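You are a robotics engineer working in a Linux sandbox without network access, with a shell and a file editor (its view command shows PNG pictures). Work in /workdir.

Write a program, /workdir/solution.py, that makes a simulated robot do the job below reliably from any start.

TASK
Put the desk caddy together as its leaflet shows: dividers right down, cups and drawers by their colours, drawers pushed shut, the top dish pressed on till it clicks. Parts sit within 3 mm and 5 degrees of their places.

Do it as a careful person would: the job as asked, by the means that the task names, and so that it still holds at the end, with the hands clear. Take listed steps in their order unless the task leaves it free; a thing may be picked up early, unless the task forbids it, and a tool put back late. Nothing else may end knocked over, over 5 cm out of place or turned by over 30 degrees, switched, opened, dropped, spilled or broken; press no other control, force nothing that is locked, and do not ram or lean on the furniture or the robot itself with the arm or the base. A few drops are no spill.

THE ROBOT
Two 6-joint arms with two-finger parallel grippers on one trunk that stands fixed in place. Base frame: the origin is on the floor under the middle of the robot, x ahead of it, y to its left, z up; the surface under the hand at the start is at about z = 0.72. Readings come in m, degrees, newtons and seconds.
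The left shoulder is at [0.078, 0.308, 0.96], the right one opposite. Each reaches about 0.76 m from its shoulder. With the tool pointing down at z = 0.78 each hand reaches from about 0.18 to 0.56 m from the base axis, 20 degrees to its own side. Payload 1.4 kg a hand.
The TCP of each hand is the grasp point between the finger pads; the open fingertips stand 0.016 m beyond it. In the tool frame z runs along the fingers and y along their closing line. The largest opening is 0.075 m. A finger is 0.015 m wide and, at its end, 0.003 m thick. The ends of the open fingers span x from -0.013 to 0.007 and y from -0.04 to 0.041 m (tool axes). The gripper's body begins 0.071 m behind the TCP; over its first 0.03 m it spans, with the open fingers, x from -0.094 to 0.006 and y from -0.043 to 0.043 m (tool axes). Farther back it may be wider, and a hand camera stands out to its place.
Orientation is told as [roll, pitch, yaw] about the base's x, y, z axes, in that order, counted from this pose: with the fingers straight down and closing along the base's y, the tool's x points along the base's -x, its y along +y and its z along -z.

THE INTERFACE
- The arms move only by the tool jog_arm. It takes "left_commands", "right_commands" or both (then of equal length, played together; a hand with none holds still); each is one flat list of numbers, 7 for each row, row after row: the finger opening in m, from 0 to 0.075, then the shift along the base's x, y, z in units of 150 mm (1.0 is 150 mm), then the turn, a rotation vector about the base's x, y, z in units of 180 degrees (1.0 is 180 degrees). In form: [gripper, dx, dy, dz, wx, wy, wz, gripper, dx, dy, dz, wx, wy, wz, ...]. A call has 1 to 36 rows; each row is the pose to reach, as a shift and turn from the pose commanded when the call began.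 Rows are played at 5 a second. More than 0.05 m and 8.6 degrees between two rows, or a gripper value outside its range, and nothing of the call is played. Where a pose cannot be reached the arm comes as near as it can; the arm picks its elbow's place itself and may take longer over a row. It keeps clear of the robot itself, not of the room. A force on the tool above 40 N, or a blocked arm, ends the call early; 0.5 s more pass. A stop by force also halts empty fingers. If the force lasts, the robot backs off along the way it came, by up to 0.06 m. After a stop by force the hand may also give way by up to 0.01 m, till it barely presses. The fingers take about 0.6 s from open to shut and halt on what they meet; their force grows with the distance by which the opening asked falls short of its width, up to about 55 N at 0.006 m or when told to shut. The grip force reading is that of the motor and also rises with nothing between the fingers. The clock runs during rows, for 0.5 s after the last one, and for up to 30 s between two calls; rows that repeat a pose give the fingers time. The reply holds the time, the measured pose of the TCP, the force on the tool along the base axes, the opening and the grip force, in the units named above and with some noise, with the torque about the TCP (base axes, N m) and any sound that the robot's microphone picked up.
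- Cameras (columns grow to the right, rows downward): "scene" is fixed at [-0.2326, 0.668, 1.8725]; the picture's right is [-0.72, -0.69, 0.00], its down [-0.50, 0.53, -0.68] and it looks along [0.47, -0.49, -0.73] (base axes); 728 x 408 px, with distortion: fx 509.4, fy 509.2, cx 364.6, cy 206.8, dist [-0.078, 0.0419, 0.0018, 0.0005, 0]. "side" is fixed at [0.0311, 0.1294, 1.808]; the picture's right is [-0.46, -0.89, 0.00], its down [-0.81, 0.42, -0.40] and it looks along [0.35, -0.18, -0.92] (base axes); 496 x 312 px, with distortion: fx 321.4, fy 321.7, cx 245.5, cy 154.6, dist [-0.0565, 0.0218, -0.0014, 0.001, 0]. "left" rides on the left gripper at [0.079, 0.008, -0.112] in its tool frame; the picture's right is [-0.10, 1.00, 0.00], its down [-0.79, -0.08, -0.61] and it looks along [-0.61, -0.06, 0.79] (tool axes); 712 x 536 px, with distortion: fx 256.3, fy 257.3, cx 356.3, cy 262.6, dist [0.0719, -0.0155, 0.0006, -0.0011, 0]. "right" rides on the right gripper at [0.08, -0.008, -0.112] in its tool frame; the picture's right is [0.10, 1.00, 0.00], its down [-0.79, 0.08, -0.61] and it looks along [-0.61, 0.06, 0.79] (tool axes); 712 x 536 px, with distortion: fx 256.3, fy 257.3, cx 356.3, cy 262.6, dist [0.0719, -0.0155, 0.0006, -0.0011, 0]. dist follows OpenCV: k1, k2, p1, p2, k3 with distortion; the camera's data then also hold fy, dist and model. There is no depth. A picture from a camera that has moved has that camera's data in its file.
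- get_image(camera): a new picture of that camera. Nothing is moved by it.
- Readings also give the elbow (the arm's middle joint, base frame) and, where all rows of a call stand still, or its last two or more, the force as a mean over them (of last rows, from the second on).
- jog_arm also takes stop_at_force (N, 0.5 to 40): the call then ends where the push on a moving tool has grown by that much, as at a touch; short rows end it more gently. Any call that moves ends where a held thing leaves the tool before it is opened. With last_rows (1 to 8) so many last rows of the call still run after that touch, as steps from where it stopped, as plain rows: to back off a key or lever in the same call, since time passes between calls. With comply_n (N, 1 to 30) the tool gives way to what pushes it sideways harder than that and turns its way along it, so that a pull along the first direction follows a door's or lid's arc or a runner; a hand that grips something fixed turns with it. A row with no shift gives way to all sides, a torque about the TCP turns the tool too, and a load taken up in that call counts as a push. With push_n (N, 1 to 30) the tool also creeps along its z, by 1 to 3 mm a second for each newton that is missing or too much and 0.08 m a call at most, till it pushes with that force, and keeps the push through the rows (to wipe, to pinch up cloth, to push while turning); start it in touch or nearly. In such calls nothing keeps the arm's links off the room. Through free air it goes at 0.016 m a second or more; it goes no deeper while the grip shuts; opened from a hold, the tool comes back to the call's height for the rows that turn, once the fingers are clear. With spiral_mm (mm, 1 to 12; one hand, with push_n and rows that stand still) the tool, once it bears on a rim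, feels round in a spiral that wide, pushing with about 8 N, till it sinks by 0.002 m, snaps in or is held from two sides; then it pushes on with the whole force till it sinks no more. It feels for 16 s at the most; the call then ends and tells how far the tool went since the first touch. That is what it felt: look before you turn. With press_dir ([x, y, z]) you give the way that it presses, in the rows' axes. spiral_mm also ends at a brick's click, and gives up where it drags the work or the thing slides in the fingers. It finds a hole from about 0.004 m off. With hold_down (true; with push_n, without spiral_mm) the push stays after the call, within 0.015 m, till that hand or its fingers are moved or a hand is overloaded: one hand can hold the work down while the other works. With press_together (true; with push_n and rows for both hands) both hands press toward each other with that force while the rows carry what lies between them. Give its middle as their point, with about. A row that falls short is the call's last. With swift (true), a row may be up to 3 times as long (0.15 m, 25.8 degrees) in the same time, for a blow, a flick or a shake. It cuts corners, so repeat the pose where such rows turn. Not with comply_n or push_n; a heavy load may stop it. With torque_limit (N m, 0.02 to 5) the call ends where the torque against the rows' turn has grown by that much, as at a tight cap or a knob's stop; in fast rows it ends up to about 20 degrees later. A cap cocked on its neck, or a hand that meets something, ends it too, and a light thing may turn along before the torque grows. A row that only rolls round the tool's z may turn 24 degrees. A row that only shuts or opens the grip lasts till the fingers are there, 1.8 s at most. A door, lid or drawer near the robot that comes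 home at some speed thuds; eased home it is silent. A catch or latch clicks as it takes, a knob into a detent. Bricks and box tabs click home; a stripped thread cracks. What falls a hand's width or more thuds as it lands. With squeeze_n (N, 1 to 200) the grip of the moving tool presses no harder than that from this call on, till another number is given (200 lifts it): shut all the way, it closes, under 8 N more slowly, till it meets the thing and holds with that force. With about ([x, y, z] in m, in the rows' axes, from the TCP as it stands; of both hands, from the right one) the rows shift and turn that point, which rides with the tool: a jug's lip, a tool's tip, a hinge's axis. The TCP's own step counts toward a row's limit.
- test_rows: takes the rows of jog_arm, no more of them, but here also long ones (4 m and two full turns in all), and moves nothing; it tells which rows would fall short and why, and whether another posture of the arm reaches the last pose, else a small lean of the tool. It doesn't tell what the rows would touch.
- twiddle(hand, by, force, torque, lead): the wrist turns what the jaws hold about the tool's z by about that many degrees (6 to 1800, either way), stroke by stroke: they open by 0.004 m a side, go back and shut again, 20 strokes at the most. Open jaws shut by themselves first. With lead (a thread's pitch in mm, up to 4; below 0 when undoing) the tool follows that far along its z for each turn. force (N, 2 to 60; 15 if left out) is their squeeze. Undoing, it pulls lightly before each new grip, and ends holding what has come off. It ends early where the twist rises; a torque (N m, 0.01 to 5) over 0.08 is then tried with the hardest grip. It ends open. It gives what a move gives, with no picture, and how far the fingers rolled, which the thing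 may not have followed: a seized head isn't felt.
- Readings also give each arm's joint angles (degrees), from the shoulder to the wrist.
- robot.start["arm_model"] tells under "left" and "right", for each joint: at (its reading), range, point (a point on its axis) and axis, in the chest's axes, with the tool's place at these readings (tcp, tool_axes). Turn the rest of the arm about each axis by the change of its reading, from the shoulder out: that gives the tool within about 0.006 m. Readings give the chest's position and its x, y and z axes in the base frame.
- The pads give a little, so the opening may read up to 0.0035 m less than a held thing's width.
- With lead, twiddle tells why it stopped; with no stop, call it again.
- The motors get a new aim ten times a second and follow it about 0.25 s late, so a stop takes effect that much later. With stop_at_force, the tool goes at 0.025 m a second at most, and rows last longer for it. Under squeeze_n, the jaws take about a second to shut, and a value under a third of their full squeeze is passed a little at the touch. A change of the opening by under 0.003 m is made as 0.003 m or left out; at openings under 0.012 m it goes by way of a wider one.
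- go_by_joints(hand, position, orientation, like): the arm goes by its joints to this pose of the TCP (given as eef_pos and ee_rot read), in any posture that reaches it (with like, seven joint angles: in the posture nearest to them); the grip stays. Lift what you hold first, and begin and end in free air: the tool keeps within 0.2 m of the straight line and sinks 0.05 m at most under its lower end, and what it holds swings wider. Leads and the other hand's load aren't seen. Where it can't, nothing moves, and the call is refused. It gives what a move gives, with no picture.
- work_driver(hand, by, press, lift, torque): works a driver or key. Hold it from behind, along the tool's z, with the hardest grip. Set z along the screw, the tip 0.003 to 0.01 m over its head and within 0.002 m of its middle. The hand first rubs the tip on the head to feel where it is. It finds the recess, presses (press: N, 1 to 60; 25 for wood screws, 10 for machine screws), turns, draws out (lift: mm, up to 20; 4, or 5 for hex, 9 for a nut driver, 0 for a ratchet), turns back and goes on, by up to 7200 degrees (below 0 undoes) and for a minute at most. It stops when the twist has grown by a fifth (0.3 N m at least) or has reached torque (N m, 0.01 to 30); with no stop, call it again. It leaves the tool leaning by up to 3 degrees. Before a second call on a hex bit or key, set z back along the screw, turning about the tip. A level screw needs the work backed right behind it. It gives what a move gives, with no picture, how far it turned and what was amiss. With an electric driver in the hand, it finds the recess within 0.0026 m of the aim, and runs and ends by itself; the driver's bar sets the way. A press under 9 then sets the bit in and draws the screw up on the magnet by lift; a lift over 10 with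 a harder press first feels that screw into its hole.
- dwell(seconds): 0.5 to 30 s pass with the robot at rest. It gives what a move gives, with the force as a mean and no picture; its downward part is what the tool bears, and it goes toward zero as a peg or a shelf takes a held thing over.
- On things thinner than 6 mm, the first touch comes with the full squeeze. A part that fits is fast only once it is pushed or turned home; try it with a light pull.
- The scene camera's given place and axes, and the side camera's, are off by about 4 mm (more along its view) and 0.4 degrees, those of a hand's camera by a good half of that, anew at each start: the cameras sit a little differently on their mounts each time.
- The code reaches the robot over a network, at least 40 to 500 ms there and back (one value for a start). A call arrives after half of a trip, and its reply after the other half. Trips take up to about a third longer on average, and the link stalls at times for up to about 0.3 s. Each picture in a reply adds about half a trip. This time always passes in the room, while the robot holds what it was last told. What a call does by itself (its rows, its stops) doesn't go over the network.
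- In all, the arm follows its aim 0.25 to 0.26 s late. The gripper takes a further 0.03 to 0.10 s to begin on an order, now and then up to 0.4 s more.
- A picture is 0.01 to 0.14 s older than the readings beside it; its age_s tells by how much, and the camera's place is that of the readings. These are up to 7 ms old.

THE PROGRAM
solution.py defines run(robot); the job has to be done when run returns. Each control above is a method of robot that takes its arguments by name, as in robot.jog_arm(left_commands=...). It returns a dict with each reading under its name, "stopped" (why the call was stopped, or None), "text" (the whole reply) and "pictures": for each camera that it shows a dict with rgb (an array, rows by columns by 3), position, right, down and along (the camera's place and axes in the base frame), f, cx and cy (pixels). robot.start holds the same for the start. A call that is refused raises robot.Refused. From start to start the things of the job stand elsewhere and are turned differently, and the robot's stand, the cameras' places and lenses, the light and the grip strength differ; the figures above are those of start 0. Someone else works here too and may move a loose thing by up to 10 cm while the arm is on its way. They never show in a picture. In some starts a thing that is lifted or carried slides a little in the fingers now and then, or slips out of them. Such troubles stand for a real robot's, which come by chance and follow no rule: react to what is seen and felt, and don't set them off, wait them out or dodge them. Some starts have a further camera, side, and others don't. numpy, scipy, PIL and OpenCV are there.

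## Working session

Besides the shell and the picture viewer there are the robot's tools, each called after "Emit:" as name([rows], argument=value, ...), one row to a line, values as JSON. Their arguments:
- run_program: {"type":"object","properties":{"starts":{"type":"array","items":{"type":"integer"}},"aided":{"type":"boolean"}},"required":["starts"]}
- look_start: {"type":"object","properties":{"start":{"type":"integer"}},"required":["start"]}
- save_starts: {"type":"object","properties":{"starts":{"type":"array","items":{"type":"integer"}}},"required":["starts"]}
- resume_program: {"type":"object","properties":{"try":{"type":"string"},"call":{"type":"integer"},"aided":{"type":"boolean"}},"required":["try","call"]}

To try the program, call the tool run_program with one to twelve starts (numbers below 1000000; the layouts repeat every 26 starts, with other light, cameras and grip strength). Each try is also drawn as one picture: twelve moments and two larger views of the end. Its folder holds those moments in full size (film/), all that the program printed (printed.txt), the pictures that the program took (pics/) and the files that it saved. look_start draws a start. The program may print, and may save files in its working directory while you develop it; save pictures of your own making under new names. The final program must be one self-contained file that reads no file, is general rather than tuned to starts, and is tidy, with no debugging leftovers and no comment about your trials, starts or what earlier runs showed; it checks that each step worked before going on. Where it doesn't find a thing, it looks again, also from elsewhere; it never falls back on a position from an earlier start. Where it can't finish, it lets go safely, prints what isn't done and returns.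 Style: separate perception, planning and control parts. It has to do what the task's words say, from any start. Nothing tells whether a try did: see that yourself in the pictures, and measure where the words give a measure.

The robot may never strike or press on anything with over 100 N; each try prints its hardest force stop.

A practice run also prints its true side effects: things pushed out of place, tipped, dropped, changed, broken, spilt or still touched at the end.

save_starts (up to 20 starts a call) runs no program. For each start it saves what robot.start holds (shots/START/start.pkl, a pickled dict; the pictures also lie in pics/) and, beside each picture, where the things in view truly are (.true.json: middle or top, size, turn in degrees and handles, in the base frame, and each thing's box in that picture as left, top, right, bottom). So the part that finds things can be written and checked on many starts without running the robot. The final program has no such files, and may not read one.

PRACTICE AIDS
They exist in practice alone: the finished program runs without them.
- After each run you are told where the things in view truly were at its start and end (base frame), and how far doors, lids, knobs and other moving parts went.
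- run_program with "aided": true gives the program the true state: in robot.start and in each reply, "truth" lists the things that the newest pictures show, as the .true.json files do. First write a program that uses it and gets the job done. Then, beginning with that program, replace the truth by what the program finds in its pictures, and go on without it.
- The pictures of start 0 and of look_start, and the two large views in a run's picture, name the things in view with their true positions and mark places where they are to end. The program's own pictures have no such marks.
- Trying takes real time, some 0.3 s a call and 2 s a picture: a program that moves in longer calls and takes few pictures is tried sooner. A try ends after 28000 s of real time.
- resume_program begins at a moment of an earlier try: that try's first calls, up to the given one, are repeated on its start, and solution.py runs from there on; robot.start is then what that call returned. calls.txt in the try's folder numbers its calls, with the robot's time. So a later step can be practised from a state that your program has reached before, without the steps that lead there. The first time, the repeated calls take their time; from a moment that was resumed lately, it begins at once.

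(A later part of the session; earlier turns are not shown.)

Emit:
run_program(starts=[96,97,98,99,100,101,102,103,104,105,106,107], aided=true)

```text
start 96: the program ran to its end; ended at 850 s after 538 calls; force stops 0; side effects: none; picture: runs/042_start96/film.png
truly, at the start (base frame, m): caddy body middle [0.547, -0.015, 0.77], turned -98.0 degrees; low long divider middle [0.582, -0.303, 0.751], turned -100.0 degrees; tall long divider middle [0.631, -0.311, 0.759], turned -100.0 degrees; sloped cross divider middle [0.497, -0.253, 0.762], turned -100.0 degrees; sloped cross divider middle [0.485, -0.322, 0.762], turned -100.0 degrees; blue pen cup middle [0.391, -0.224, 0.773], turned -100.0 degrees; pink clip cup middle [0.375, -0.313, 0.761], turned -100.0 degrees; red caddy drawer middle [0.391, 0.278, 0.737], turned -92.0 degrees; yellow caddy drawer middle [0.388, 0.192, 0.737], turned -92.0 degrees; green caddy drawer middle [0.546, 0.274, 0.737], turned -92.0 degrees; caddy top dish middle [0.546, 0.188, 0.735], turned -92.0 degrees; caddy drawers tray middle [0.465, 0.233, 0.725], turned -92.0 degrees; caddy dividers tray middle [0.503, -0.289, 0.729], turned -100.0 degrees; loose stack of plastic gloves middle [0.584, -0.548, 0.723], its own corners [[0.527, -0.481, 0.722], [0.524, -0.614, 0.723], [0.664, -0.604, 0.723], [0.644, -0.473, 0.722]], 100% lying open; packet of large gloves middle [0.611, 0.442, 0.723], its own corners [[0.498, 0.349, 0.721], [0.613, 0.355, 0.72], [0.613, 0.53, 0.72], [0.499, 0.534, 0.726]], 75% lying open
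truly, at the end (base frame, m): caddy body middle [0.527, -0.041, 0.77], turned -92.0 degrees; low long divider middle [0.507, -0.069, 0.751], turned -92.0 degrees; tall long divider middle [0.545, -0.07, 0.759], turned -92.0 degrees; sloped cross divider middle [0.527, -0.04, 0.762], turned -92.0 degrees; sloped cross divider middle [0.525, -0.099, 0.762], turned -92.0 degrees; blue pen cup middle [0.563, -0.071, 0.773], turned -92.0 degrees; pink clip cup middle [0.487, -0.067, 0.761], turned -91.0 degrees; red caddy drawer middle [0.523, 0.05, 0.737], turned -92.0 degrees; yellow caddy drawer middle [0.523, 0.05, 0.767], turned -92.0 degrees; green caddy drawer middle [0.523, 0.05, 0.797], turned -92.0 degrees; caddy top dish middle [0.53, 0.049, 0.825], turned -92.0 degrees; caddy drawers tray middle [0.465, 0.233, 0.725], turned -92.0 degrees; caddy dividers tray middle [0.498, -0.289, 0.729], turned -100.0 degrees; packet of large gloves middle [0.611, 0.442, 0.723], its own corners [[0.498, 0.349, 0.721], [0.613, 0.355, 0.72], [0.613, 0.53, 0.72], [0.499, 0.534, 0.726]], 75% lying open; loose stack of plastic gloves middle [0.584, -0.548, 0.723], its own corners [[0.527, -0.481, 0.722], [0.524, -0.614, 0.723], [0.664, -0.604, 0.723], [0.644, -0.473, 0.722]], 100% lying open
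truly, parts that move: upper organiser drawer slides from 0 (shut) to 145 (open) mm: 0 at the start, 0 to 0 on the way, 0 at the end; lower organiser drawer slides from 0 (shut) to 145 (open) mm: 0 at the start, 0 to 0 on the way, 0 at the end
Not done: nothing

start 97: the program ran to its end; ended at 995 s after 630 calls; force stops 0; side effects: none; picture: runs/042_start97/film.png
truly, at the start (base frame, m): caddy body middle [0.504, -0.027, 0.77], turned -91.0 degrees; low long divider middle [0.525, -0.274, 0.751], turned -87.0 degrees; tall long divider middle [0.575, -0.271, 0.759], turned -87.0 degrees; sloped cross divider middle [0.431, -0.243, 0.762], turned -87.0 degrees; sloped cross divider middle [0.435, -0.313, 0.762], turned -87.0 degrees; blue pen cup middle [0.321, -0.239, 0.773], turned -87.0 degrees; pink clip cup middle [0.326, -0.329, 0.761], turned -87.0 degrees; red caddy drawer middle [0.396, 0.264, 0.737], turned -89.0 degrees; yellow caddy drawer middle [0.398, 0.178, 0.737], turned -89.0 degrees; green caddy drawer middle [0.551, 0.267, 0.737], turned -89.0 degrees; caddy top dish middle [0.556, 0.181, 0.735], turned -89.0 degrees; caddy drawers tray middle [0.473, 0.223, 0.725], turned -89.0 degrees; packet of large gloves middle [0.611, 0.442, 0.723], its own corners [[0.498, 0.349, 0.721], [0.613, 0.355, 0.72], [0.613, 0.53, 0.72], [0.499, 0.534, 0.726]], 75% lying open; caddy dividers tray middle [0.445, -0.278, 0.729], turned -87.0 degrees
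truly, at the end (base frame, m): caddy body middle [0.519, -0.036, 0.77], turned -90.0 degrees; low long divider middle [0.5, -0.064, 0.751], turned -90.0 degrees; tall long divider middle [0.538, -0.064, 0.759], turned -90.0 degrees; sloped cross divider middle [0.519, -0.035, 0.762], turned -89.0 degrees; sloped cross divider middle [0.519, -0.094, 0.762], turned -90.0 degrees; blue pen cup middle [0.558, -0.065, 0.773], turned -89.0 degrees; pink clip cup middle [0.48, -0.065, 0.761], turned -90.0 degrees; red caddy drawer middle [0.512, 0.054, 0.737], turned -90.0 degrees; yellow caddy drawer middle [0.512, 0.054, 0.767], turned -90.0 degrees; green caddy drawer middle [0.512, 0.055, 0.797], turned -90.0 degrees; caddy top dish middle [0.519, 0.054, 0.825], turned -91.0 degrees; caddy dividers tray middle [0.443, -0.276, 0.729], turned -87.0 degrees; caddy drawers tray middle [0.473, 0.223, 0.725], turned -89.0 degrees; packet of large gloves middle [0.611, 0.442, 0.723], its own corners [[0.498, 0.349, 0.721], [0.613, 0.355, 0.72], [0.613, 0.53, 0.72], [0.499, 0.534, 0.726]], 75% lying open; loose stack of plastic gloves middle [0.584, -0.548, 0.723], its own corners [[0.527, -0.481, 0.722], [0.524, -0.614, 0.723], [0.664, -0.604, 0.723], [0.644, -0.473, 0.722]], 100% lying open
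truly, parts that move: upper organiser drawer slides from 0 (shut) to 145 (open) mm: 0 at the start, 0 to 0 on the way, 0 at the end; lower organiser drawer slides from 0 (shut) to 145 (open) mm: 0 at the start, 0 to 0 on the way, 0 at the end
Setback: the yellow drawer is not where it was.
Not done: nothing

start 98: the program ran to its end; ended at 947 s after 596 calls; force stops 0; side effects: none; picture: runs/042_start98/film.png
truly, at the start (base frame, m): caddy body middle [0.558, -0.034, 0.77], turned -88.0 degrees; low long divider middle [0.584, -0.325, 0.751], turned -103.0 degrees; tall long divider middle [0.633, -0.337, 0.759], turned -103.0 degrees; sloped cross divider middle [0.503, -0.27, 0.762], turned -103.0 degrees; sloped cross divider middle [0.486, -0.338, 0.762], turned -103.0 degrees; blue pen cup middle [0.398, -0.234, 0.773], turned -103.0 degrees; pink clip cup middle [0.377, -0.322, 0.761], turned -103.0 degrees; red caddy drawer middle [0.392, 0.255, 0.737], turned -90.0 degrees; yellow caddy drawer middle [0.392, 0.169, 0.737], turned -90.0 degrees; green caddy drawer middle [0.547, 0.255, 0.737], turned -90.0 degrees; caddy top dish middle [0.55, 0.169, 0.735], turned -90.0 degrees; caddy drawers tray middle [0.468, 0.212, 0.725], turned -90.0 degrees; packet of large gloves middle [0.611, 0.442, 0.723], its own corners [[0.498, 0.349, 0.721], [0.613, 0.355, 0.72], [0.613, 0.53, 0.72], [0.499, 0.534, 0.726]], 75% lying open; caddy dividers tray middle [0.506, -0.306, 0.729], turned -103.0 degrees
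truly, at the end (base frame, m): caddy body middle [0.518, -0.041, 0.77], turned -89.0 degrees; low long divider middle [0.5, -0.071, 0.751], turned -89.0 degrees; tall long divider middle [0.538, -0.07, 0.759], turned -89.0 degrees; sloped cross divider middle [0.518, -0.04, 0.762], turned -89.0 degrees; sloped cross divider middle [0.52, -0.1, 0.762], turned -89.0 degrees; blue pen cup middle [0.556, -0.069, 0.773], turned -89.0 degrees; pink clip cup middle [0.48, -0.071, 0.761], turned -88.0 degrees; red caddy drawer middle [0.509, 0.049, 0.737], turned -88.0 degrees; yellow caddy drawer middle [0.509, 0.048, 0.767], turned -89.0 degrees; green caddy drawer middle [0.509, 0.048, 0.797], turned -89.0 degrees; caddy top dish middle [0.517, 0.049, 0.825], turned -89.0 degrees; caddy dividers tray middle [0.497, -0.305, 0.729], turned -104.0 degrees; caddy drawers tray middle [0.468, 0.212, 0.725], turned -90.0 degrees; packet of large gloves middle [0.611, 0.442, 0.723], its own corners [[0.498, 0.349, 0.721], [0.613, 0.355, 0.72], [0.613, 0.53, 0.72], [0.499, 0.534, 0.726]], 75% lying open; loose stack of plastic gloves middle [0.584, -0.548, 0.723], its own corners [[0.527, -0.481, 0.722], [0.524, -0.614, 0.723], [0.664, -0.604, 0.723], [0.644, -0.473, 0.722]], 100% lying open
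truly, parts that move: upper organiser drawer slides from 0 (shut) to 145 (open) mm: 0 at the start, 0 to 0 on the way, 0 at the end; lower organiser drawer slides from 0 (shut) to 145 (open) mm: 0 at the start, 0 to 0 on the way, 0 at the end
Setback: the top dish is not where it was.
Not done: nothing

start 99: the program ran to its end; ended at 894 s after 523 calls; force stops 0; side effects: none; picture: runs/042_start99/film.png
truly, at the start (base frame, m): caddy body middle [0.541, -0.032, 0.77], turned -99.0 degrees; low long divider middle [0.536, -0.297, 0.751], turned -95.0 degrees; tall long divider middle [0.586, -0.302, 0.759], turned -95.0 degrees; sloped cross divider middle [0.447, -0.255, 0.762], turned -95.0 degrees; sloped cross divider middle [0.441, -0.325, 0.762], turned -95.0 degrees; blue pen cup middle [0.339, -0.236, 0.773], turned -95.0 degrees; pink clip cup middle [0.331, -0.325, 0.761], turned -95.0 degrees; red caddy drawer middle [0.408, 0.269, 0.737], turned -93.0 degrees; yellow caddy drawer middle [0.404, 0.183, 0.737], turned -93.0 degrees; green caddy drawer middle [0.563, 0.261, 0.737], turned -93.0 degrees; caddy top dish middle [0.562, 0.175, 0.735], turned -93.0 degrees; caddy drawers tray middle [0.482, 0.222, 0.725], turned -93.0 degrees; caddy dividers tray middle [0.456, -0.291, 0.729], turned -95.0 degrees; packet of large gloves middle [0.611, 0.442, 0.723], its own corners [[0.498, 0.349, 0.721], [0.613, 0.355, 0.72], [0.613, 0.53, 0.72], [0.499, 0.534, 0.726]], 75% lying open; loose stack of plastic gloves middle [0.584, -0.548, 0.723], its own corners [[0.527, -0.481, 0.722], [0.524, -0.614, 0.723], [0.664, -0.604, 0.723], [0.644, -0.473, 0.722]], 100% lying open
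truly, at the end (base frame, m): caddy body middle [0.527, -0.051, 0.77], turned -93.0 degrees; low long divider middle [0.506, -0.079, 0.751], turned -93.0 degrees; tall long divider middle [0.544, -0.08, 0.759], turned -93.0 degrees; sloped cross divider middle [0.527, -0.05, 0.762], turned -92.0 degrees; sloped cross divider middle [0.524, -0.109, 0.762], turned -92.0 degrees; blue pen cup middle [0.564, -0.082, 0.773], turned -92.0 degrees; pink clip cup middle [0.486, -0.078, 0.761], turned -93.0 degrees; red caddy drawer middle [0.524, 0.039, 0.737], turned -92.0 degrees; yellow caddy drawer middle [0.524, 0.04, 0.767], turned -93.0 degrees; green caddy drawer middle [0.524, 0.039, 0.797], turned -92.0 degrees; caddy top dish middle [0.532, 0.039, 0.825], turned -93.0 degrees; caddy dividers tray middle [0.457, -0.291, 0.729], turned -95.0 degrees; caddy drawers tray middle [0.482, 0.222, 0.725], turned -93.0 degrees; packet of large gloves middle [0.611, 0.442, 0.723], its own corners [[0.498, 0.349, 0.721], [0.613, 0.355, 0.72], [0.613, 0.53, 0.72], [0.499, 0.534, 0.726]], 75% lying open; loose stack of plastic gloves middle [0.584, -0.548, 0.723], its own corners [[0.527, -0.481, 0.722], [0.524, -0.614, 0.723], [0.664, -0.604, 0.723], [0.644, -0.473, 0.722]], 100% lying open
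truly, parts that move: upper organiser drawer slides from 0 (shut) to 145 (open) mm: 0 at the start, 0 to 0 on the way, 0 at the end; lower organiser drawer slides from 0 (shut) to 145 (open) mm: 0 at the start, 0 to 0 on the way, 0 at the end
Not done: nothing

start 100: the program ran to its end; ended at 811 s after 524 calls; force stops 0; side effects: none; picture: runs/042_start100/film.png
truly, at the start (base frame, m): caddy body middle [0.521, -0.014, 0.77], turned -108.0 degrees; low long divider middle [0.546, -0.285, 0.751], turned -81.0 degrees; tall long divider middle [0.595, -0.277, 0.759], turned -81.0 degrees; sloped cross divider middle [0.449, -0.265, 0.762], turned -81.0 degrees; sloped cross divider middle [0.46, -0.334, 0.762], turned -81.0 degrees; blue pen cup middle [0.339, -0.272, 0.773], turned -81.0 degrees; pink clip cup middle [0.353, -0.361, 0.761], turned -81.0 degrees; red caddy drawer middle [0.364, 0.284, 0.737], turned -92.0 degrees; yellow caddy drawer middle [0.361, 0.198, 0.737], turned -92.0 degrees; green caddy drawer middle [0.519, 0.28, 0.737], turned -92.0 degrees; caddy top dish middle [0.519, 0.194, 0.735], turned -92.0 degrees; caddy drawers tray middle [0.438, 0.239, 0.725], turned -92.0 degrees; caddy dividers tray middle [0.467, -0.297, 0.729], turned -81.0 degrees; packet of large gloves middle [0.611, 0.442, 0.723], its own corners [[0.498, 0.349, 0.721], [0.613, 0.355, 0.72], [0.613, 0.53, 0.72], [0.499, 0.534, 0.726]], 75% lying open; loose stack of plastic gloves middle [0.584, -0.548, 0.723], its own corners [[0.527, -0.481, 0.722], [0.524, -0.614, 0.723], [0.664, -0.604, 0.723], [0.644, -0.473, 0.722]], 100% lying open
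truly, at the end (base frame, m): caddy body middle [0.515, -0.026, 0.77], turned -94.0 degrees; low long divider middle [0.494, -0.054, 0.751], turned -94.0 degrees; tall long divider middle [0.532, -0.056, 0.759], turned -94.0 degrees; sloped cross divider middle [0.515, -0.026, 0.762], turned -94.0 degrees; sloped cross divider middle [0.511, -0.084, 0.762], turned -94.0 degrees; blue pen cup middle [0.551, -0.057, 0.773], turned -94.0 degrees; pink clip cup middle [0.476, -0.052, 0.761], turned -94.0 degrees; red caddy drawer middle [0.514, 0.064, 0.737], turned -94.0 degrees; yellow caddy drawer middle [0.515, 0.065, 0.767], turned -94.0 degrees; green caddy drawer middle [0.515, 0.065, 0.797], turned -94.0 degrees; caddy top dish middle [0.521, 0.063, 0.825], turned -94.0 degrees; caddy drawers tray middle [0.438, 0.239, 0.725], turned -92.0 degrees; caddy dividers tray middle [0.466, -0.297, 0.729], turned -81.0 degrees; packet of large gloves middle [0.611, 0.442, 0.723], its own corners [[0.498, 0.349, 0.721], [0.613, 0.355, 0.72], [0.613, 0.53, 0.72], [0.499, 0.534, 0.726]], 75% lying open; loose stack of plastic gloves middle [0.584, -0.548, 0.723], its own corners [[0.527, -0.481, 0.722], [0.524, -0.614, 0.723], [0.664, -0.604, 0.723], [0.644, -0.473, 0.722]], 100% lying open
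truly, parts that move: upper organiser drawer slides from 0 (shut) to 145 (open) mm: 0 at the start, 0 to 0 on the way, 0 at the end; lower organiser drawer slides from 0 (shut) to 145 (open) mm: 0 at the start, 0 to 0 on the way, 0 at the end
Not done: nothing

start 101: the program ran to its end; ended at 928 s after 559 calls; force stops 0; side effects: none; picture: runs/042_start101/film.png
truly, at the start (base frame, m): caddy body middle [0.557, -0.021, 0.77], turned -114.0 degrees; low long divider middle [0.593, -0.292, 0.751], turned -86.0 degrees; tall long divider middle [0.642, -0.288, 0.759], turned -86.0 degrees; sloped cross divider middle [0.498, -0.264, 0.762], turned -86.0 degrees; sloped cross divider middle [0.503, -0.333, 0.762], turned -86.0 degrees; blue pen cup middle [0.388, -0.262, 0.773], turned -86.0 degrees; pink clip cup middle [0.394, -0.351, 0.761], turned -86.0 degrees; red caddy drawer middle [0.394, 0.284, 0.737], turned -91.0 degrees; yellow caddy drawer middle [0.392, 0.198, 0.737], turned -91.0 degrees; green caddy drawer middle [0.549, 0.282, 0.737], turned -91.0 degrees; caddy top dish middle [0.55, 0.196, 0.735], turned -91.0 degrees; caddy drawers tray middle [0.469, 0.24, 0.725], turned -91.0 degrees; caddy dividers tray middle [0.513, -0.298, 0.729], turned -86.0 degrees; loose stack of plastic gloves middle [0.584, -0.548, 0.723], its own corners [[0.527, -0.481, 0.722], [0.524, -0.614, 0.723], [0.664, -0.604, 0.723], [0.644, -0.473, 0.722]], 100% lying open; packet of large gloves middle [0.611, 0.442, 0.723], its own corners [[0.498, 0.349, 0.721], [0.613, 0.355, 0.72], [0.613, 0.53, 0.72], [0.499, 0.534, 0.726]], 75% lying open
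truly, at the end (base frame, m): caddy body middle [0.52, -0.042, 0.77], turned -92.0 degrees; low long divider middle [0.501, -0.069, 0.751], turned -92.0 degrees; tall long divider middle [0.538, -0.07, 0.759], turned -92.0 degrees; sloped cross divider middle [0.52, -0.04, 0.762], turned -92.0 degrees; sloped cross divider middle [0.518, -0.099, 0.762], turned -92.0 degrees; blue pen cup middle [0.557, -0.071, 0.773], turned -92.0 degrees; pink clip cup middle [0.481, -0.068, 0.761], turned -91.0 degrees; red caddy drawer middle [0.516, 0.049, 0.737], turned -92.0 degrees; yellow caddy drawer middle [0.516, 0.049, 0.767], turned -92.0 degrees; green caddy drawer middle [0.516, 0.048, 0.797], turned -92.0 degrees; caddy top dish middle [0.523, 0.048, 0.825], turned -92.0 degrees; caddy drawers tray middle [0.469, 0.24, 0.725], turned -91.0 degrees; caddy dividers tray middle [0.493, -0.297, 0.729], turned -86.0 degrees; packet of large gloves middle [0.611, 0.442, 0.723], its own corners [[0.498, 0.349, 0.721], [0.613, 0.355, 0.72], [0.613, 0.53, 0.72], [0.499, 0.534, 0.726]], 75% lying open; loose stack of plastic gloves middle [0.584, -0.548, 0.723], its own corners [[0.527, -0.481, 0.722], [0.524, -0.614, 0.723], [0.664, -0.604, 0.723], [0.644, -0.473, 0.722]], 100% lying open
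truly, parts that move: upper organiser drawer slides from 0 (shut) to 145 (open) mm: 0 at the start, 0 to 0 on the way, 0 at the end; lower organiser drawer slides from 0 (shut) to 145 (open) mm: 0 at the start, 0 to 0 on the way, 0 at the end
Not done: nothing

start 102: the program ran to its end; ended at 919 s after 567 calls; force stops 0; side effects: none; picture: runs/042_start102/film.png
truly, at the start (base frame, m): caddy body middle [0.567, -0.041, 0.77], turned -82.0 degrees; low long divider middle [0.565, -0.302, 0.751], turned -91.0 degrees; tall long divider middle [0.615, -0.303, 0.759], turned -91.0 degrees; sloped cross divider middle [0.474, -0.264, 0.762], turned -91.0 degrees; sloped cross divider middle [0.472, -0.334, 0.762], turned -91.0 degrees; blue pen cup middle [0.364, -0.252, 0.773], turned -91.0 degrees; pink clip cup middle [0.362, -0.342, 0.761], turned -91.0 degrees; red caddy drawer middle [0.375, 0.276, 0.737], turned -89.0 degrees; yellow caddy drawer middle [0.376, 0.19, 0.737], turned -89.0 degrees; green caddy drawer middle [0.53, 0.278, 0.737], turned -89.0 degrees; caddy top dish middle [0.534, 0.192, 0.735], turned -89.0 degrees; caddy drawers tray middle [0.452, 0.234, 0.725], turned -89.0 degrees; caddy dividers tray middle [0.485, -0.3, 0.729], turned -91.0 degrees; loose stack of plastic gloves middle [0.584, -0.548, 0.723], its own corners [[0.527, -0.481, 0.722], [0.524, -0.614, 0.723], [0.664, -0.604, 0.723], [0.644, -0.473, 0.722]], 100% lying open
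truly, at the end (base frame, m): caddy body middle [0.523, -0.04, 0.77], turned -92.0 degrees; low long divider middle [0.503, -0.068, 0.751], turned -92.0 degrees; tall long divider middle [0.541, -0.069, 0.759], turned -92.0 degrees; sloped cross divider middle [0.523, -0.039, 0.762], turned -92.0 degrees; sloped cross divider middle [0.521, -0.098, 0.762], turned -92.0 degrees; blue pen cup middle [0.559, -0.07, 0.773], turned -92.0 degrees; pink clip cup middle [0.484, -0.067, 0.761], turned -92.0 degrees; red caddy drawer middle [0.519, 0.051, 0.737], turned -92.0 degrees; yellow caddy drawer middle [0.519, 0.051, 0.767], turned -92.0 degrees; green caddy drawer middle [0.519, 0.051, 0.797], turned -92.0 degrees; caddy top dish middle [0.526, 0.05, 0.825], turned -92.0 degrees; caddy drawers tray middle [0.452, 0.234, 0.725], turned -89.0 degrees; caddy dividers tray middle [0.48, -0.3, 0.729], turned -92.0 degrees; packet of large gloves middle [0.611, 0.442, 0.723], its own corners [[0.498, 0.349, 0.721], [0.613, 0.355, 0.72], [0.613, 0.53, 0.72], [0.499, 0.534, 0.726]], 75% lying open; loose stack of plastic gloves middle [0.584, -0.548, 0.723], its own corners [[0.527, -0.481, 0.722], [0.524, -0.614, 0.723], [0.664, -0.604, 0.723], [0.644, -0.473, 0.722]], 100% lying open
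truly, parts that move: upper organiser drawer slides from 0 (shut) to 145 (open) mm: 0 at the start, 0 to 0 on the way, 0 at the end; lower organiser drawer slides from 0 (shut) to 145 (open) mm: 0 at the start, 0 to 0 on the way, 0 at the end
Not done: nothing

start 103: the program ran to its end; ended at 941 s after 552 calls; force stops 0; side effects: none; picture: runs/042_start103/film.png
truly, at the start (base frame, m): caddy body middle [0.493, -0.036, 0.77], turned -104.0 degrees; low long divider middle [0.571, -0.332, 0.751], turned -96.0 degrees; tall long divider middle [0.621, -0.337, 0.759], turned -96.0 degrees; sloped cross divider middle [0.484, -0.287, 0.762], turned -96.0 degrees; sloped cross divider middle [0.476, -0.356, 0.762], turned -96.0 degrees; blue pen cup middle [0.376, -0.264, 0.773], turned -96.0 degrees; pink clip cup middle [0.366, -0.354, 0.761], turned -96.0 degrees; red caddy drawer middle [0.375, 0.269, 0.737], turned -93.0 degrees; yellow caddy drawer middle [0.371, 0.183, 0.737], turned -93.0 degrees; green caddy drawer middle [0.53, 0.261, 0.737], turned -93.0 degrees; caddy top dish middle [0.528, 0.175, 0.735], turned -93.0 degrees; caddy drawers tray middle [0.449, 0.222, 0.725], turned -93.0 degrees; caddy dividers tray middle [0.492, -0.323, 0.729], turned -96.0 degrees; packet of large gloves middle [0.611, 0.442, 0.723], its own corners [[0.498, 0.349, 0.721], [0.613, 0.355, 0.72], [0.613, 0.53, 0.72], [0.499, 0.534, 0.726]], 75% lying open; loose stack of plastic gloves middle [0.584, -0.548, 0.723], its own corners [[0.527, -0.481, 0.722], [0.524, -0.614, 0.723], [0.664, -0.604, 0.723], [0.644, -0.473, 0.722]], 100% lying open
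truly, at the end (base frame, m): caddy body middle [0.52, -0.039, 0.77], turned -90.0 degrees; low long divider middle [0.501, -0.068, 0.751], turned -89.0 degrees; tall long divider middle [0.539, -0.067, 0.759], turned -90.0 degrees; sloped cross divider middle [0.52, -0.038, 0.762], turned -89.0 degrees; sloped cross divider middle [0.52, -0.097, 0.762], turned -89.0 degrees; blue pen cup middle [0.558, -0.066, 0.773], turned -89.0 degrees; pink clip cup middle [0.482, -0.067, 0.761], turned -90.0 degrees; red caddy drawer middle [0.512, 0.051, 0.737], turned -89.0 degrees; yellow caddy drawer middle [0.512, 0.051, 0.767], turned -89.0 degrees; green caddy drawer middle [0.512, 0.051, 0.797], turned -89.0 degrees; caddy top dish middle [0.519, 0.051, 0.825], turned -90.0 degrees; caddy dividers tray middle [0.491, -0.325, 0.729], turned -96.0 degrees; caddy drawers tray middle [0.449, 0.222, 0.725], turned -93.0 degrees; packet of large gloves middle [0.611, 0.442, 0.723], its own corners [[0.498, 0.349, 0.721], [0.613, 0.355, 0.72], [0.613, 0.53, 0.72], [0.499, 0.534, 0.726]], 75% lying open; loose stack of plastic gloves middle [0.584, -0.548, 0.723], its own corners [[0.527, -0.481, 0.722], [0.524, -0.614, 0.723], [0.664, -0.604, 0.723], [0.644, -0.473, 0.722]], 100% lying open
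truly, parts that move: upper organiser drawer slides from 0 (shut) to 145 (open) mm: 0 at the start, 0 to 0 on the way, 0 at the end; lower organiser drawer slides from 0 (shut) to 145 (open) mm: 0 at the start, 0 to 0 on the way, 0 at the end
Not done: nothing

start 104: the program ran to its end; ended at 893 s after 552 calls; force stops 0; side effects: none; picture: runs/042_start104/film.png
truly, at the start (base frame, m): caddy body middle [0.562, -0.061, 0.77], turned -96.0 degrees; low long divider middle [0.542, -0.314, 0.751], turned -91.0 degrees; tall long divider middle [0.592, -0.315, 0.759], turned -91.0 degrees; sloped cross divider middle [0.451, -0.278, 0.762], turned -91.0 degrees; sloped cross divider middle [0.45, -0.348, 0.762], turned -91.0 degrees; blue pen cup middle [0.341, -0.266, 0.773], turned -91.0 degrees; pink clip cup middle [0.339, -0.356, 0.761], turned -91.0 degrees; red caddy drawer middle [0.364, 0.278, 0.737], turned -93.0 degrees; yellow caddy drawer middle [0.36, 0.192, 0.737], turned -93.0 degrees; green caddy drawer middle [0.519, 0.27, 0.737], turned -93.0 degrees; caddy top dish middle [0.518, 0.184, 0.735], turned -93.0 degrees; caddy drawers tray middle [0.438, 0.231, 0.725], turned -93.0 degrees; caddy dividers tray middle [0.462, -0.313, 0.729], turned -91.0 degrees; packet of large gloves middle [0.611, 0.442, 0.723], its own corners [[0.498, 0.349, 0.721], [0.613, 0.355, 0.72], [0.613, 0.53, 0.72], [0.499, 0.534, 0.726]], 75% lying open; loose stack of plastic gloves middle [0.584, -0.548, 0.723], its own corners [[0.527, -0.481, 0.722], [0.524, -0.614, 0.723], [0.664, -0.604, 0.723], [0.644, -0.473, 0.722]], 100% lying open
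truly, at the end (base frame, m): caddy body middle [0.525, -0.065, 0.77], turned -91.0 degrees; low long divider middle [0.505, -0.093, 0.751], turned -91.0 degrees; tall long divider middle [0.543, -0.094, 0.759], turned -91.0 degrees; sloped cross divider middle [0.525, -0.064, 0.762], turned -90.0 degrees; sloped cross divider middle [0.524, -0.123, 0.762], turned -90.0 degrees; blue pen cup middle [0.561, -0.093, 0.773], turned -91.0 degrees; pink clip cup middle [0.486, -0.094, 0.761], turned -90.0 degrees; red caddy drawer middle [0.519, 0.025, 0.737], turned -90.0 degrees; yellow caddy drawer middle [0.519, 0.025, 0.767], turned -90.0 degrees; green caddy drawer middle [0.519, 0.025, 0.797], turned -91.0 degrees; caddy top dish middle [0.526, 0.025, 0.825], turned -92.0 degrees; caddy dividers tray middle [0.462, -0.313, 0.729], turned -91.0 degrees; caddy drawers tray middle [0.438, 0.231, 0.725], turned -93.0 degrees; packet of large gloves middle [0.611, 0.442, 0.723], its own corners [[0.498, 0.349, 0.721], [0.613, 0.355, 0.72], [0.613, 0.53, 0.72], [0.499, 0.534, 0.726]], 75% lying open; loose stack of plastic gloves middle [0.584, -0.548, 0.723], its own corners [[0.527, -0.481, 0.722], [0.524, -0.614, 0.723], [0.664, -0.604, 0.723], [0.644, -0.473, 0.722]], 100% lying open
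truly, parts that move: upper organiser drawer slides from 0 (shut) to 145 (open) mm: 0 at the start, 0 to 0 on the way, 0 at the end; lower organiser drawer slides from 0 (shut) to 145 (open) mm: 0 at the start, 0 to 0 on the way, 0 at the end
Not done: nothing

start 105: the program ran to its end; ended at 1013 s after 508 calls; force stops 0; side effects: none; picture: runs/042_start105/film.png
truly, at the start (base frame, m): caddy body middle [0.514, -0.027, 0.77], turned -94.0 degrees; low long divider middle [0.573, -0.285, 0.751], turned -77.0 degrees; tall long divider middle [0.622, -0.274, 0.759], turned -77.0 degrees; sloped cross divider middle [0.475, -0.272, 0.762], turned -77.0 degrees; sloped cross divider middle [0.491, -0.34, 0.762], turned -77.0 degrees; blue pen cup middle [0.366, -0.286, 0.773], turned -77.0 degrees; pink clip cup middle [0.386, -0.374, 0.761], turned -77.0 degrees; red caddy drawer middle [0.384, 0.287, 0.737], turned -90.0 degrees; yellow caddy drawer middle [0.384, 0.201, 0.737], turned -90.0 degrees; green caddy drawer middle [0.539, 0.287, 0.737], turned -90.0 degrees; caddy top dish middle [0.542, 0.201, 0.735], turned -90.0 degrees; caddy drawers tray middle [0.46, 0.244, 0.725], turned -90.0 degrees; packet of large gloves middle [0.611, 0.442, 0.723], its own corners [[0.498, 0.349, 0.721], [0.613, 0.355, 0.72], [0.613, 0.53, 0.72], [0.499, 0.534, 0.726]], 75% lying open; caddy dividers tray middle [0.495, -0.303, 0.729], turned -77.0 degrees
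truly, at the end (base frame, m): caddy body middle [0.516, -0.028, 0.77], turned -95.0 degrees; low long divider middle [0.494, -0.055, 0.751], turned -95.0 degrees; tall long divider middle [0.532, -0.058, 0.759], turned -95.0 degrees; sloped cross divider middle [0.516, -0.027, 0.762], turned -95.0 degrees; sloped cross divider middle [0.511, -0.086, 0.762], turned -95.0 degrees; blue pen cup middle [0.551, -0.061, 0.773], turned -95.0 degrees; pink clip cup middle [0.474, -0.054, 0.761], turned -94.0 degrees; red caddy drawer middle [0.516, 0.062, 0.737], turned -95.0 degrees; yellow caddy drawer middle [0.516, 0.062, 0.767], turned -95.0 degrees; green caddy drawer middle [0.517, 0.062, 0.797], turned -95.0 degrees; caddy top dish middle [0.524, 0.061, 0.825], turned -96.0 degrees; caddy drawers tray middle [0.46, 0.244, 0.725], turned -90.0 degrees; caddy dividers tray middle [0.486, -0.302, 0.729], turned -77.0 degrees; packet of large gloves middle [0.611, 0.442, 0.723], its own corners [[0.498, 0.349, 0.721], [0.613, 0.355, 0.72], [0.613, 0.53, 0.72], [0.499, 0.534, 0.726]], 75% lying open; loose stack of plastic gloves middle [0.584, -0.548, 0.723], its own corners [[0.527, -0.481, 0.722], [0.524, -0.614, 0.723], [0.664, -0.604, 0.723], [0.644, -0.473, 0.722]], 100% lying open
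truly, parts that move: upper organiser drawer slides from 0 (shut) to 145 (open) mm: 0 at the start, 0 to 0 on the way, 0 at the end; lower organiser drawer slides from 0 (shut) to 145 (open) mm: 0 at the start, 0 to 0 on the way, 0 at the end
Not done: nothing

start 106: the program ran to its end; ended at 981 s after 548 calls; force stops 0; side effects: none; picture: runs/042_start106/film.png
truly, at the start (base frame, m): caddy body middle [0.502, -0.039, 0.77], turned -95.0 degrees; low long divider middle [0.557, -0.303, 0.751], turned -79.0 degrees; tall long divider middle [0.606, -0.294, 0.759], turned -79.0 degrees; sloped cross divider middle [0.46, -0.286, 0.762], turned -79.0 degrees; sloped cross divider middle [0.473, -0.355, 0.762], turned -79.0 degrees; blue pen cup middle [0.35, -0.297, 0.773], turned -79.0 degrees; pink clip cup middle [0.367, -0.385, 0.761], turned -79.0 degrees; red caddy drawer middle [0.414, 0.263, 0.737], turned -85.0 degrees; yellow caddy drawer middle [0.421, 0.177, 0.737], turned -85.0 degrees; green caddy drawer middle [0.568, 0.276, 0.737], turned -85.0 degrees; caddy top dish middle [0.578, 0.19, 0.735], turned -85.0 degrees; caddy drawers tray middle [0.493, 0.226, 0.725], turned -85.0 degrees; caddy dividers tray middle [0.478, -0.318, 0.729], turned -79.0 degrees
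truly, at the end (base frame, m): caddy body middle [0.518, -0.05, 0.77], turned -93.0 degrees; low long divider middle [0.497, -0.077, 0.751], turned -93.0 degrees; tall long divider middle [0.535, -0.079, 0.759], turned -93.0 degrees; sloped cross divider middle [0.518, -0.048, 0.762], turned -92.0 degrees; sloped cross divider middle [0.515, -0.108, 0.762], turned -92.0 degrees; blue pen cup middle [0.554, -0.081, 0.773], turned -93.0 degrees; pink clip cup middle [0.478, -0.078, 0.761], turned -93.0 degrees; red caddy drawer middle [0.515, 0.04, 0.737], turned -92.0 degrees; yellow caddy drawer middle [0.515, 0.04, 0.767], turned -92.0 degrees; green caddy drawer middle [0.515, 0.04, 0.797], turned -93.0 degrees; caddy top dish middle [0.522, 0.04, 0.825], turned -93.0 degrees; caddy dividers tray middle [0.471, -0.319, 0.729], turned -79.0 degrees; caddy drawers tray middle [0.493, 0.226, 0.725], turned -85.0 degrees; packet of large gloves middle [0.611, 0.442, 0.723], its own corners [[0.498, 0.349, 0.721], [0.613, 0.355, 0.72], [0.613, 0.53, 0.72], [0.499, 0.534, 0.726]], 75% lying open; loose stack of plastic gloves middle [0.584, -0.548, 0.723], its own corners [[0.527, -0.481, 0.722], [0.524, -0.614, 0.723], [0.664, -0.604, 0.723], [0.644, -0.473, 0.722]], 100% lying open
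truly, parts that move: upper organiser drawer slides from 0 (shut) to 145 (open) mm: 0 at the start, 0 to 0 on the way, 0 at the end; lower organiser drawer slides from 0 (shut) to 145 (open) mm: 0 at the start, 0 to 0 on the way, 0 at the end
Not done: nothing

start 107: the program ran to its end; ended at 864 s after 536 calls; force stops 0; side effects: none; picture: runs/042_start107/film.png
truly, at the start (base frame, m): caddy body middle [0.526, -0.026, 0.77], turned -86.0 degrees; low long divider middle [0.564, -0.295, 0.751], turned -96.0 degrees; tall long divider middle [0.614, -0.3, 0.759], turned -96.0 degrees; sloped cross divider middle [0.476, -0.25, 0.762], turned -96.0 degrees; sloped cross divider middle [0.469, -0.32, 0.762], turned -96.0 degrees; blue pen cup middle [0.368, -0.229, 0.773], turned -96.0 degrees; pink clip cup middle [0.358, -0.319, 0.761], turned -96.0 degrees; red caddy drawer middle [0.374, 0.269, 0.737], turned -92.0 degrees; yellow caddy drawer middle [0.371, 0.183, 0.737], turned -92.0 degrees; green caddy drawer middle [0.529, 0.262, 0.737], turned -92.0 degrees; caddy top dish middle [0.528, 0.176, 0.735], turned -92.0 degrees; caddy dividers tray middle [0.484, -0.286, 0.729], turned -96.0 degrees; caddy drawers tray middle [0.448, 0.223, 0.725], turned -92.0 degrees; packet of large gloves middle [0.611, 0.442, 0.723], its own corners [[0.498, 0.349, 0.721], [0.613, 0.355, 0.72], [0.613, 0.53, 0.72], [0.499, 0.534, 0.726]], 75% lying open
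truly, at the end (base frame, m): caddy body middle [0.529, -0.032, 0.77], turned -92.0 degrees; low long divider middle [0.509, -0.06, 0.751], turned -92.0 degrees; tall long divider middle [0.547, -0.061, 0.759], turned -92.0 degrees; sloped cross divider middle [0.528, -0.031, 0.762], turned -91.0 degrees; sloped cross divider middle [0.527, -0.09, 0.762], turned -91.0 degrees; blue pen cup middle [0.565, -0.062, 0.773], turned -92.0 degrees; pink clip cup middle [0.489, -0.061, 0.761], turned -91.0 degrees; red caddy drawer middle [0.523, 0.058, 0.737], turned -91.0 degrees; yellow caddy drawer middle [0.524, 0.058, 0.767], turned -91.0 degrees; green caddy drawer middle [0.524, 0.058, 0.797], turned -91.0 degrees; caddy top dish middle [0.531, 0.058, 0.825], turned -92.0 degrees; caddy drawers tray middle [0.448, 0.223, 0.725], turned -92.0 degrees; caddy dividers tray middle [0.484, -0.286, 0.729], turned -96.0 degrees; packet of large gloves middle [0.611, 0.442, 0.723], its own corners [[0.498, 0.349, 0.721], [0.613, 0.355, 0.72], [0.613, 0.53, 0.72], [0.499, 0.534, 0.726]], 75% lying open; loose stack of plastic gloves middle [0.584, -0.548, 0.723], its own corners [[0.527, -0.481, 0.722], [0.524, -0.614, 0.723], [0.664, -0.604, 0.723], [0.644, -0.473, 0.722]], 100% lying open
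truly, parts that move: upper organiser drawer slides from 0 (shut) to 145 (open) mm: 0 at the start, 0 to 0 on the way, 0 at the end; lower organiser drawer slides from 0 (shut) to 145 (open) mm: 0 at the start, 0 to 0 on the way, 0 at the end
Not done: nothing
```

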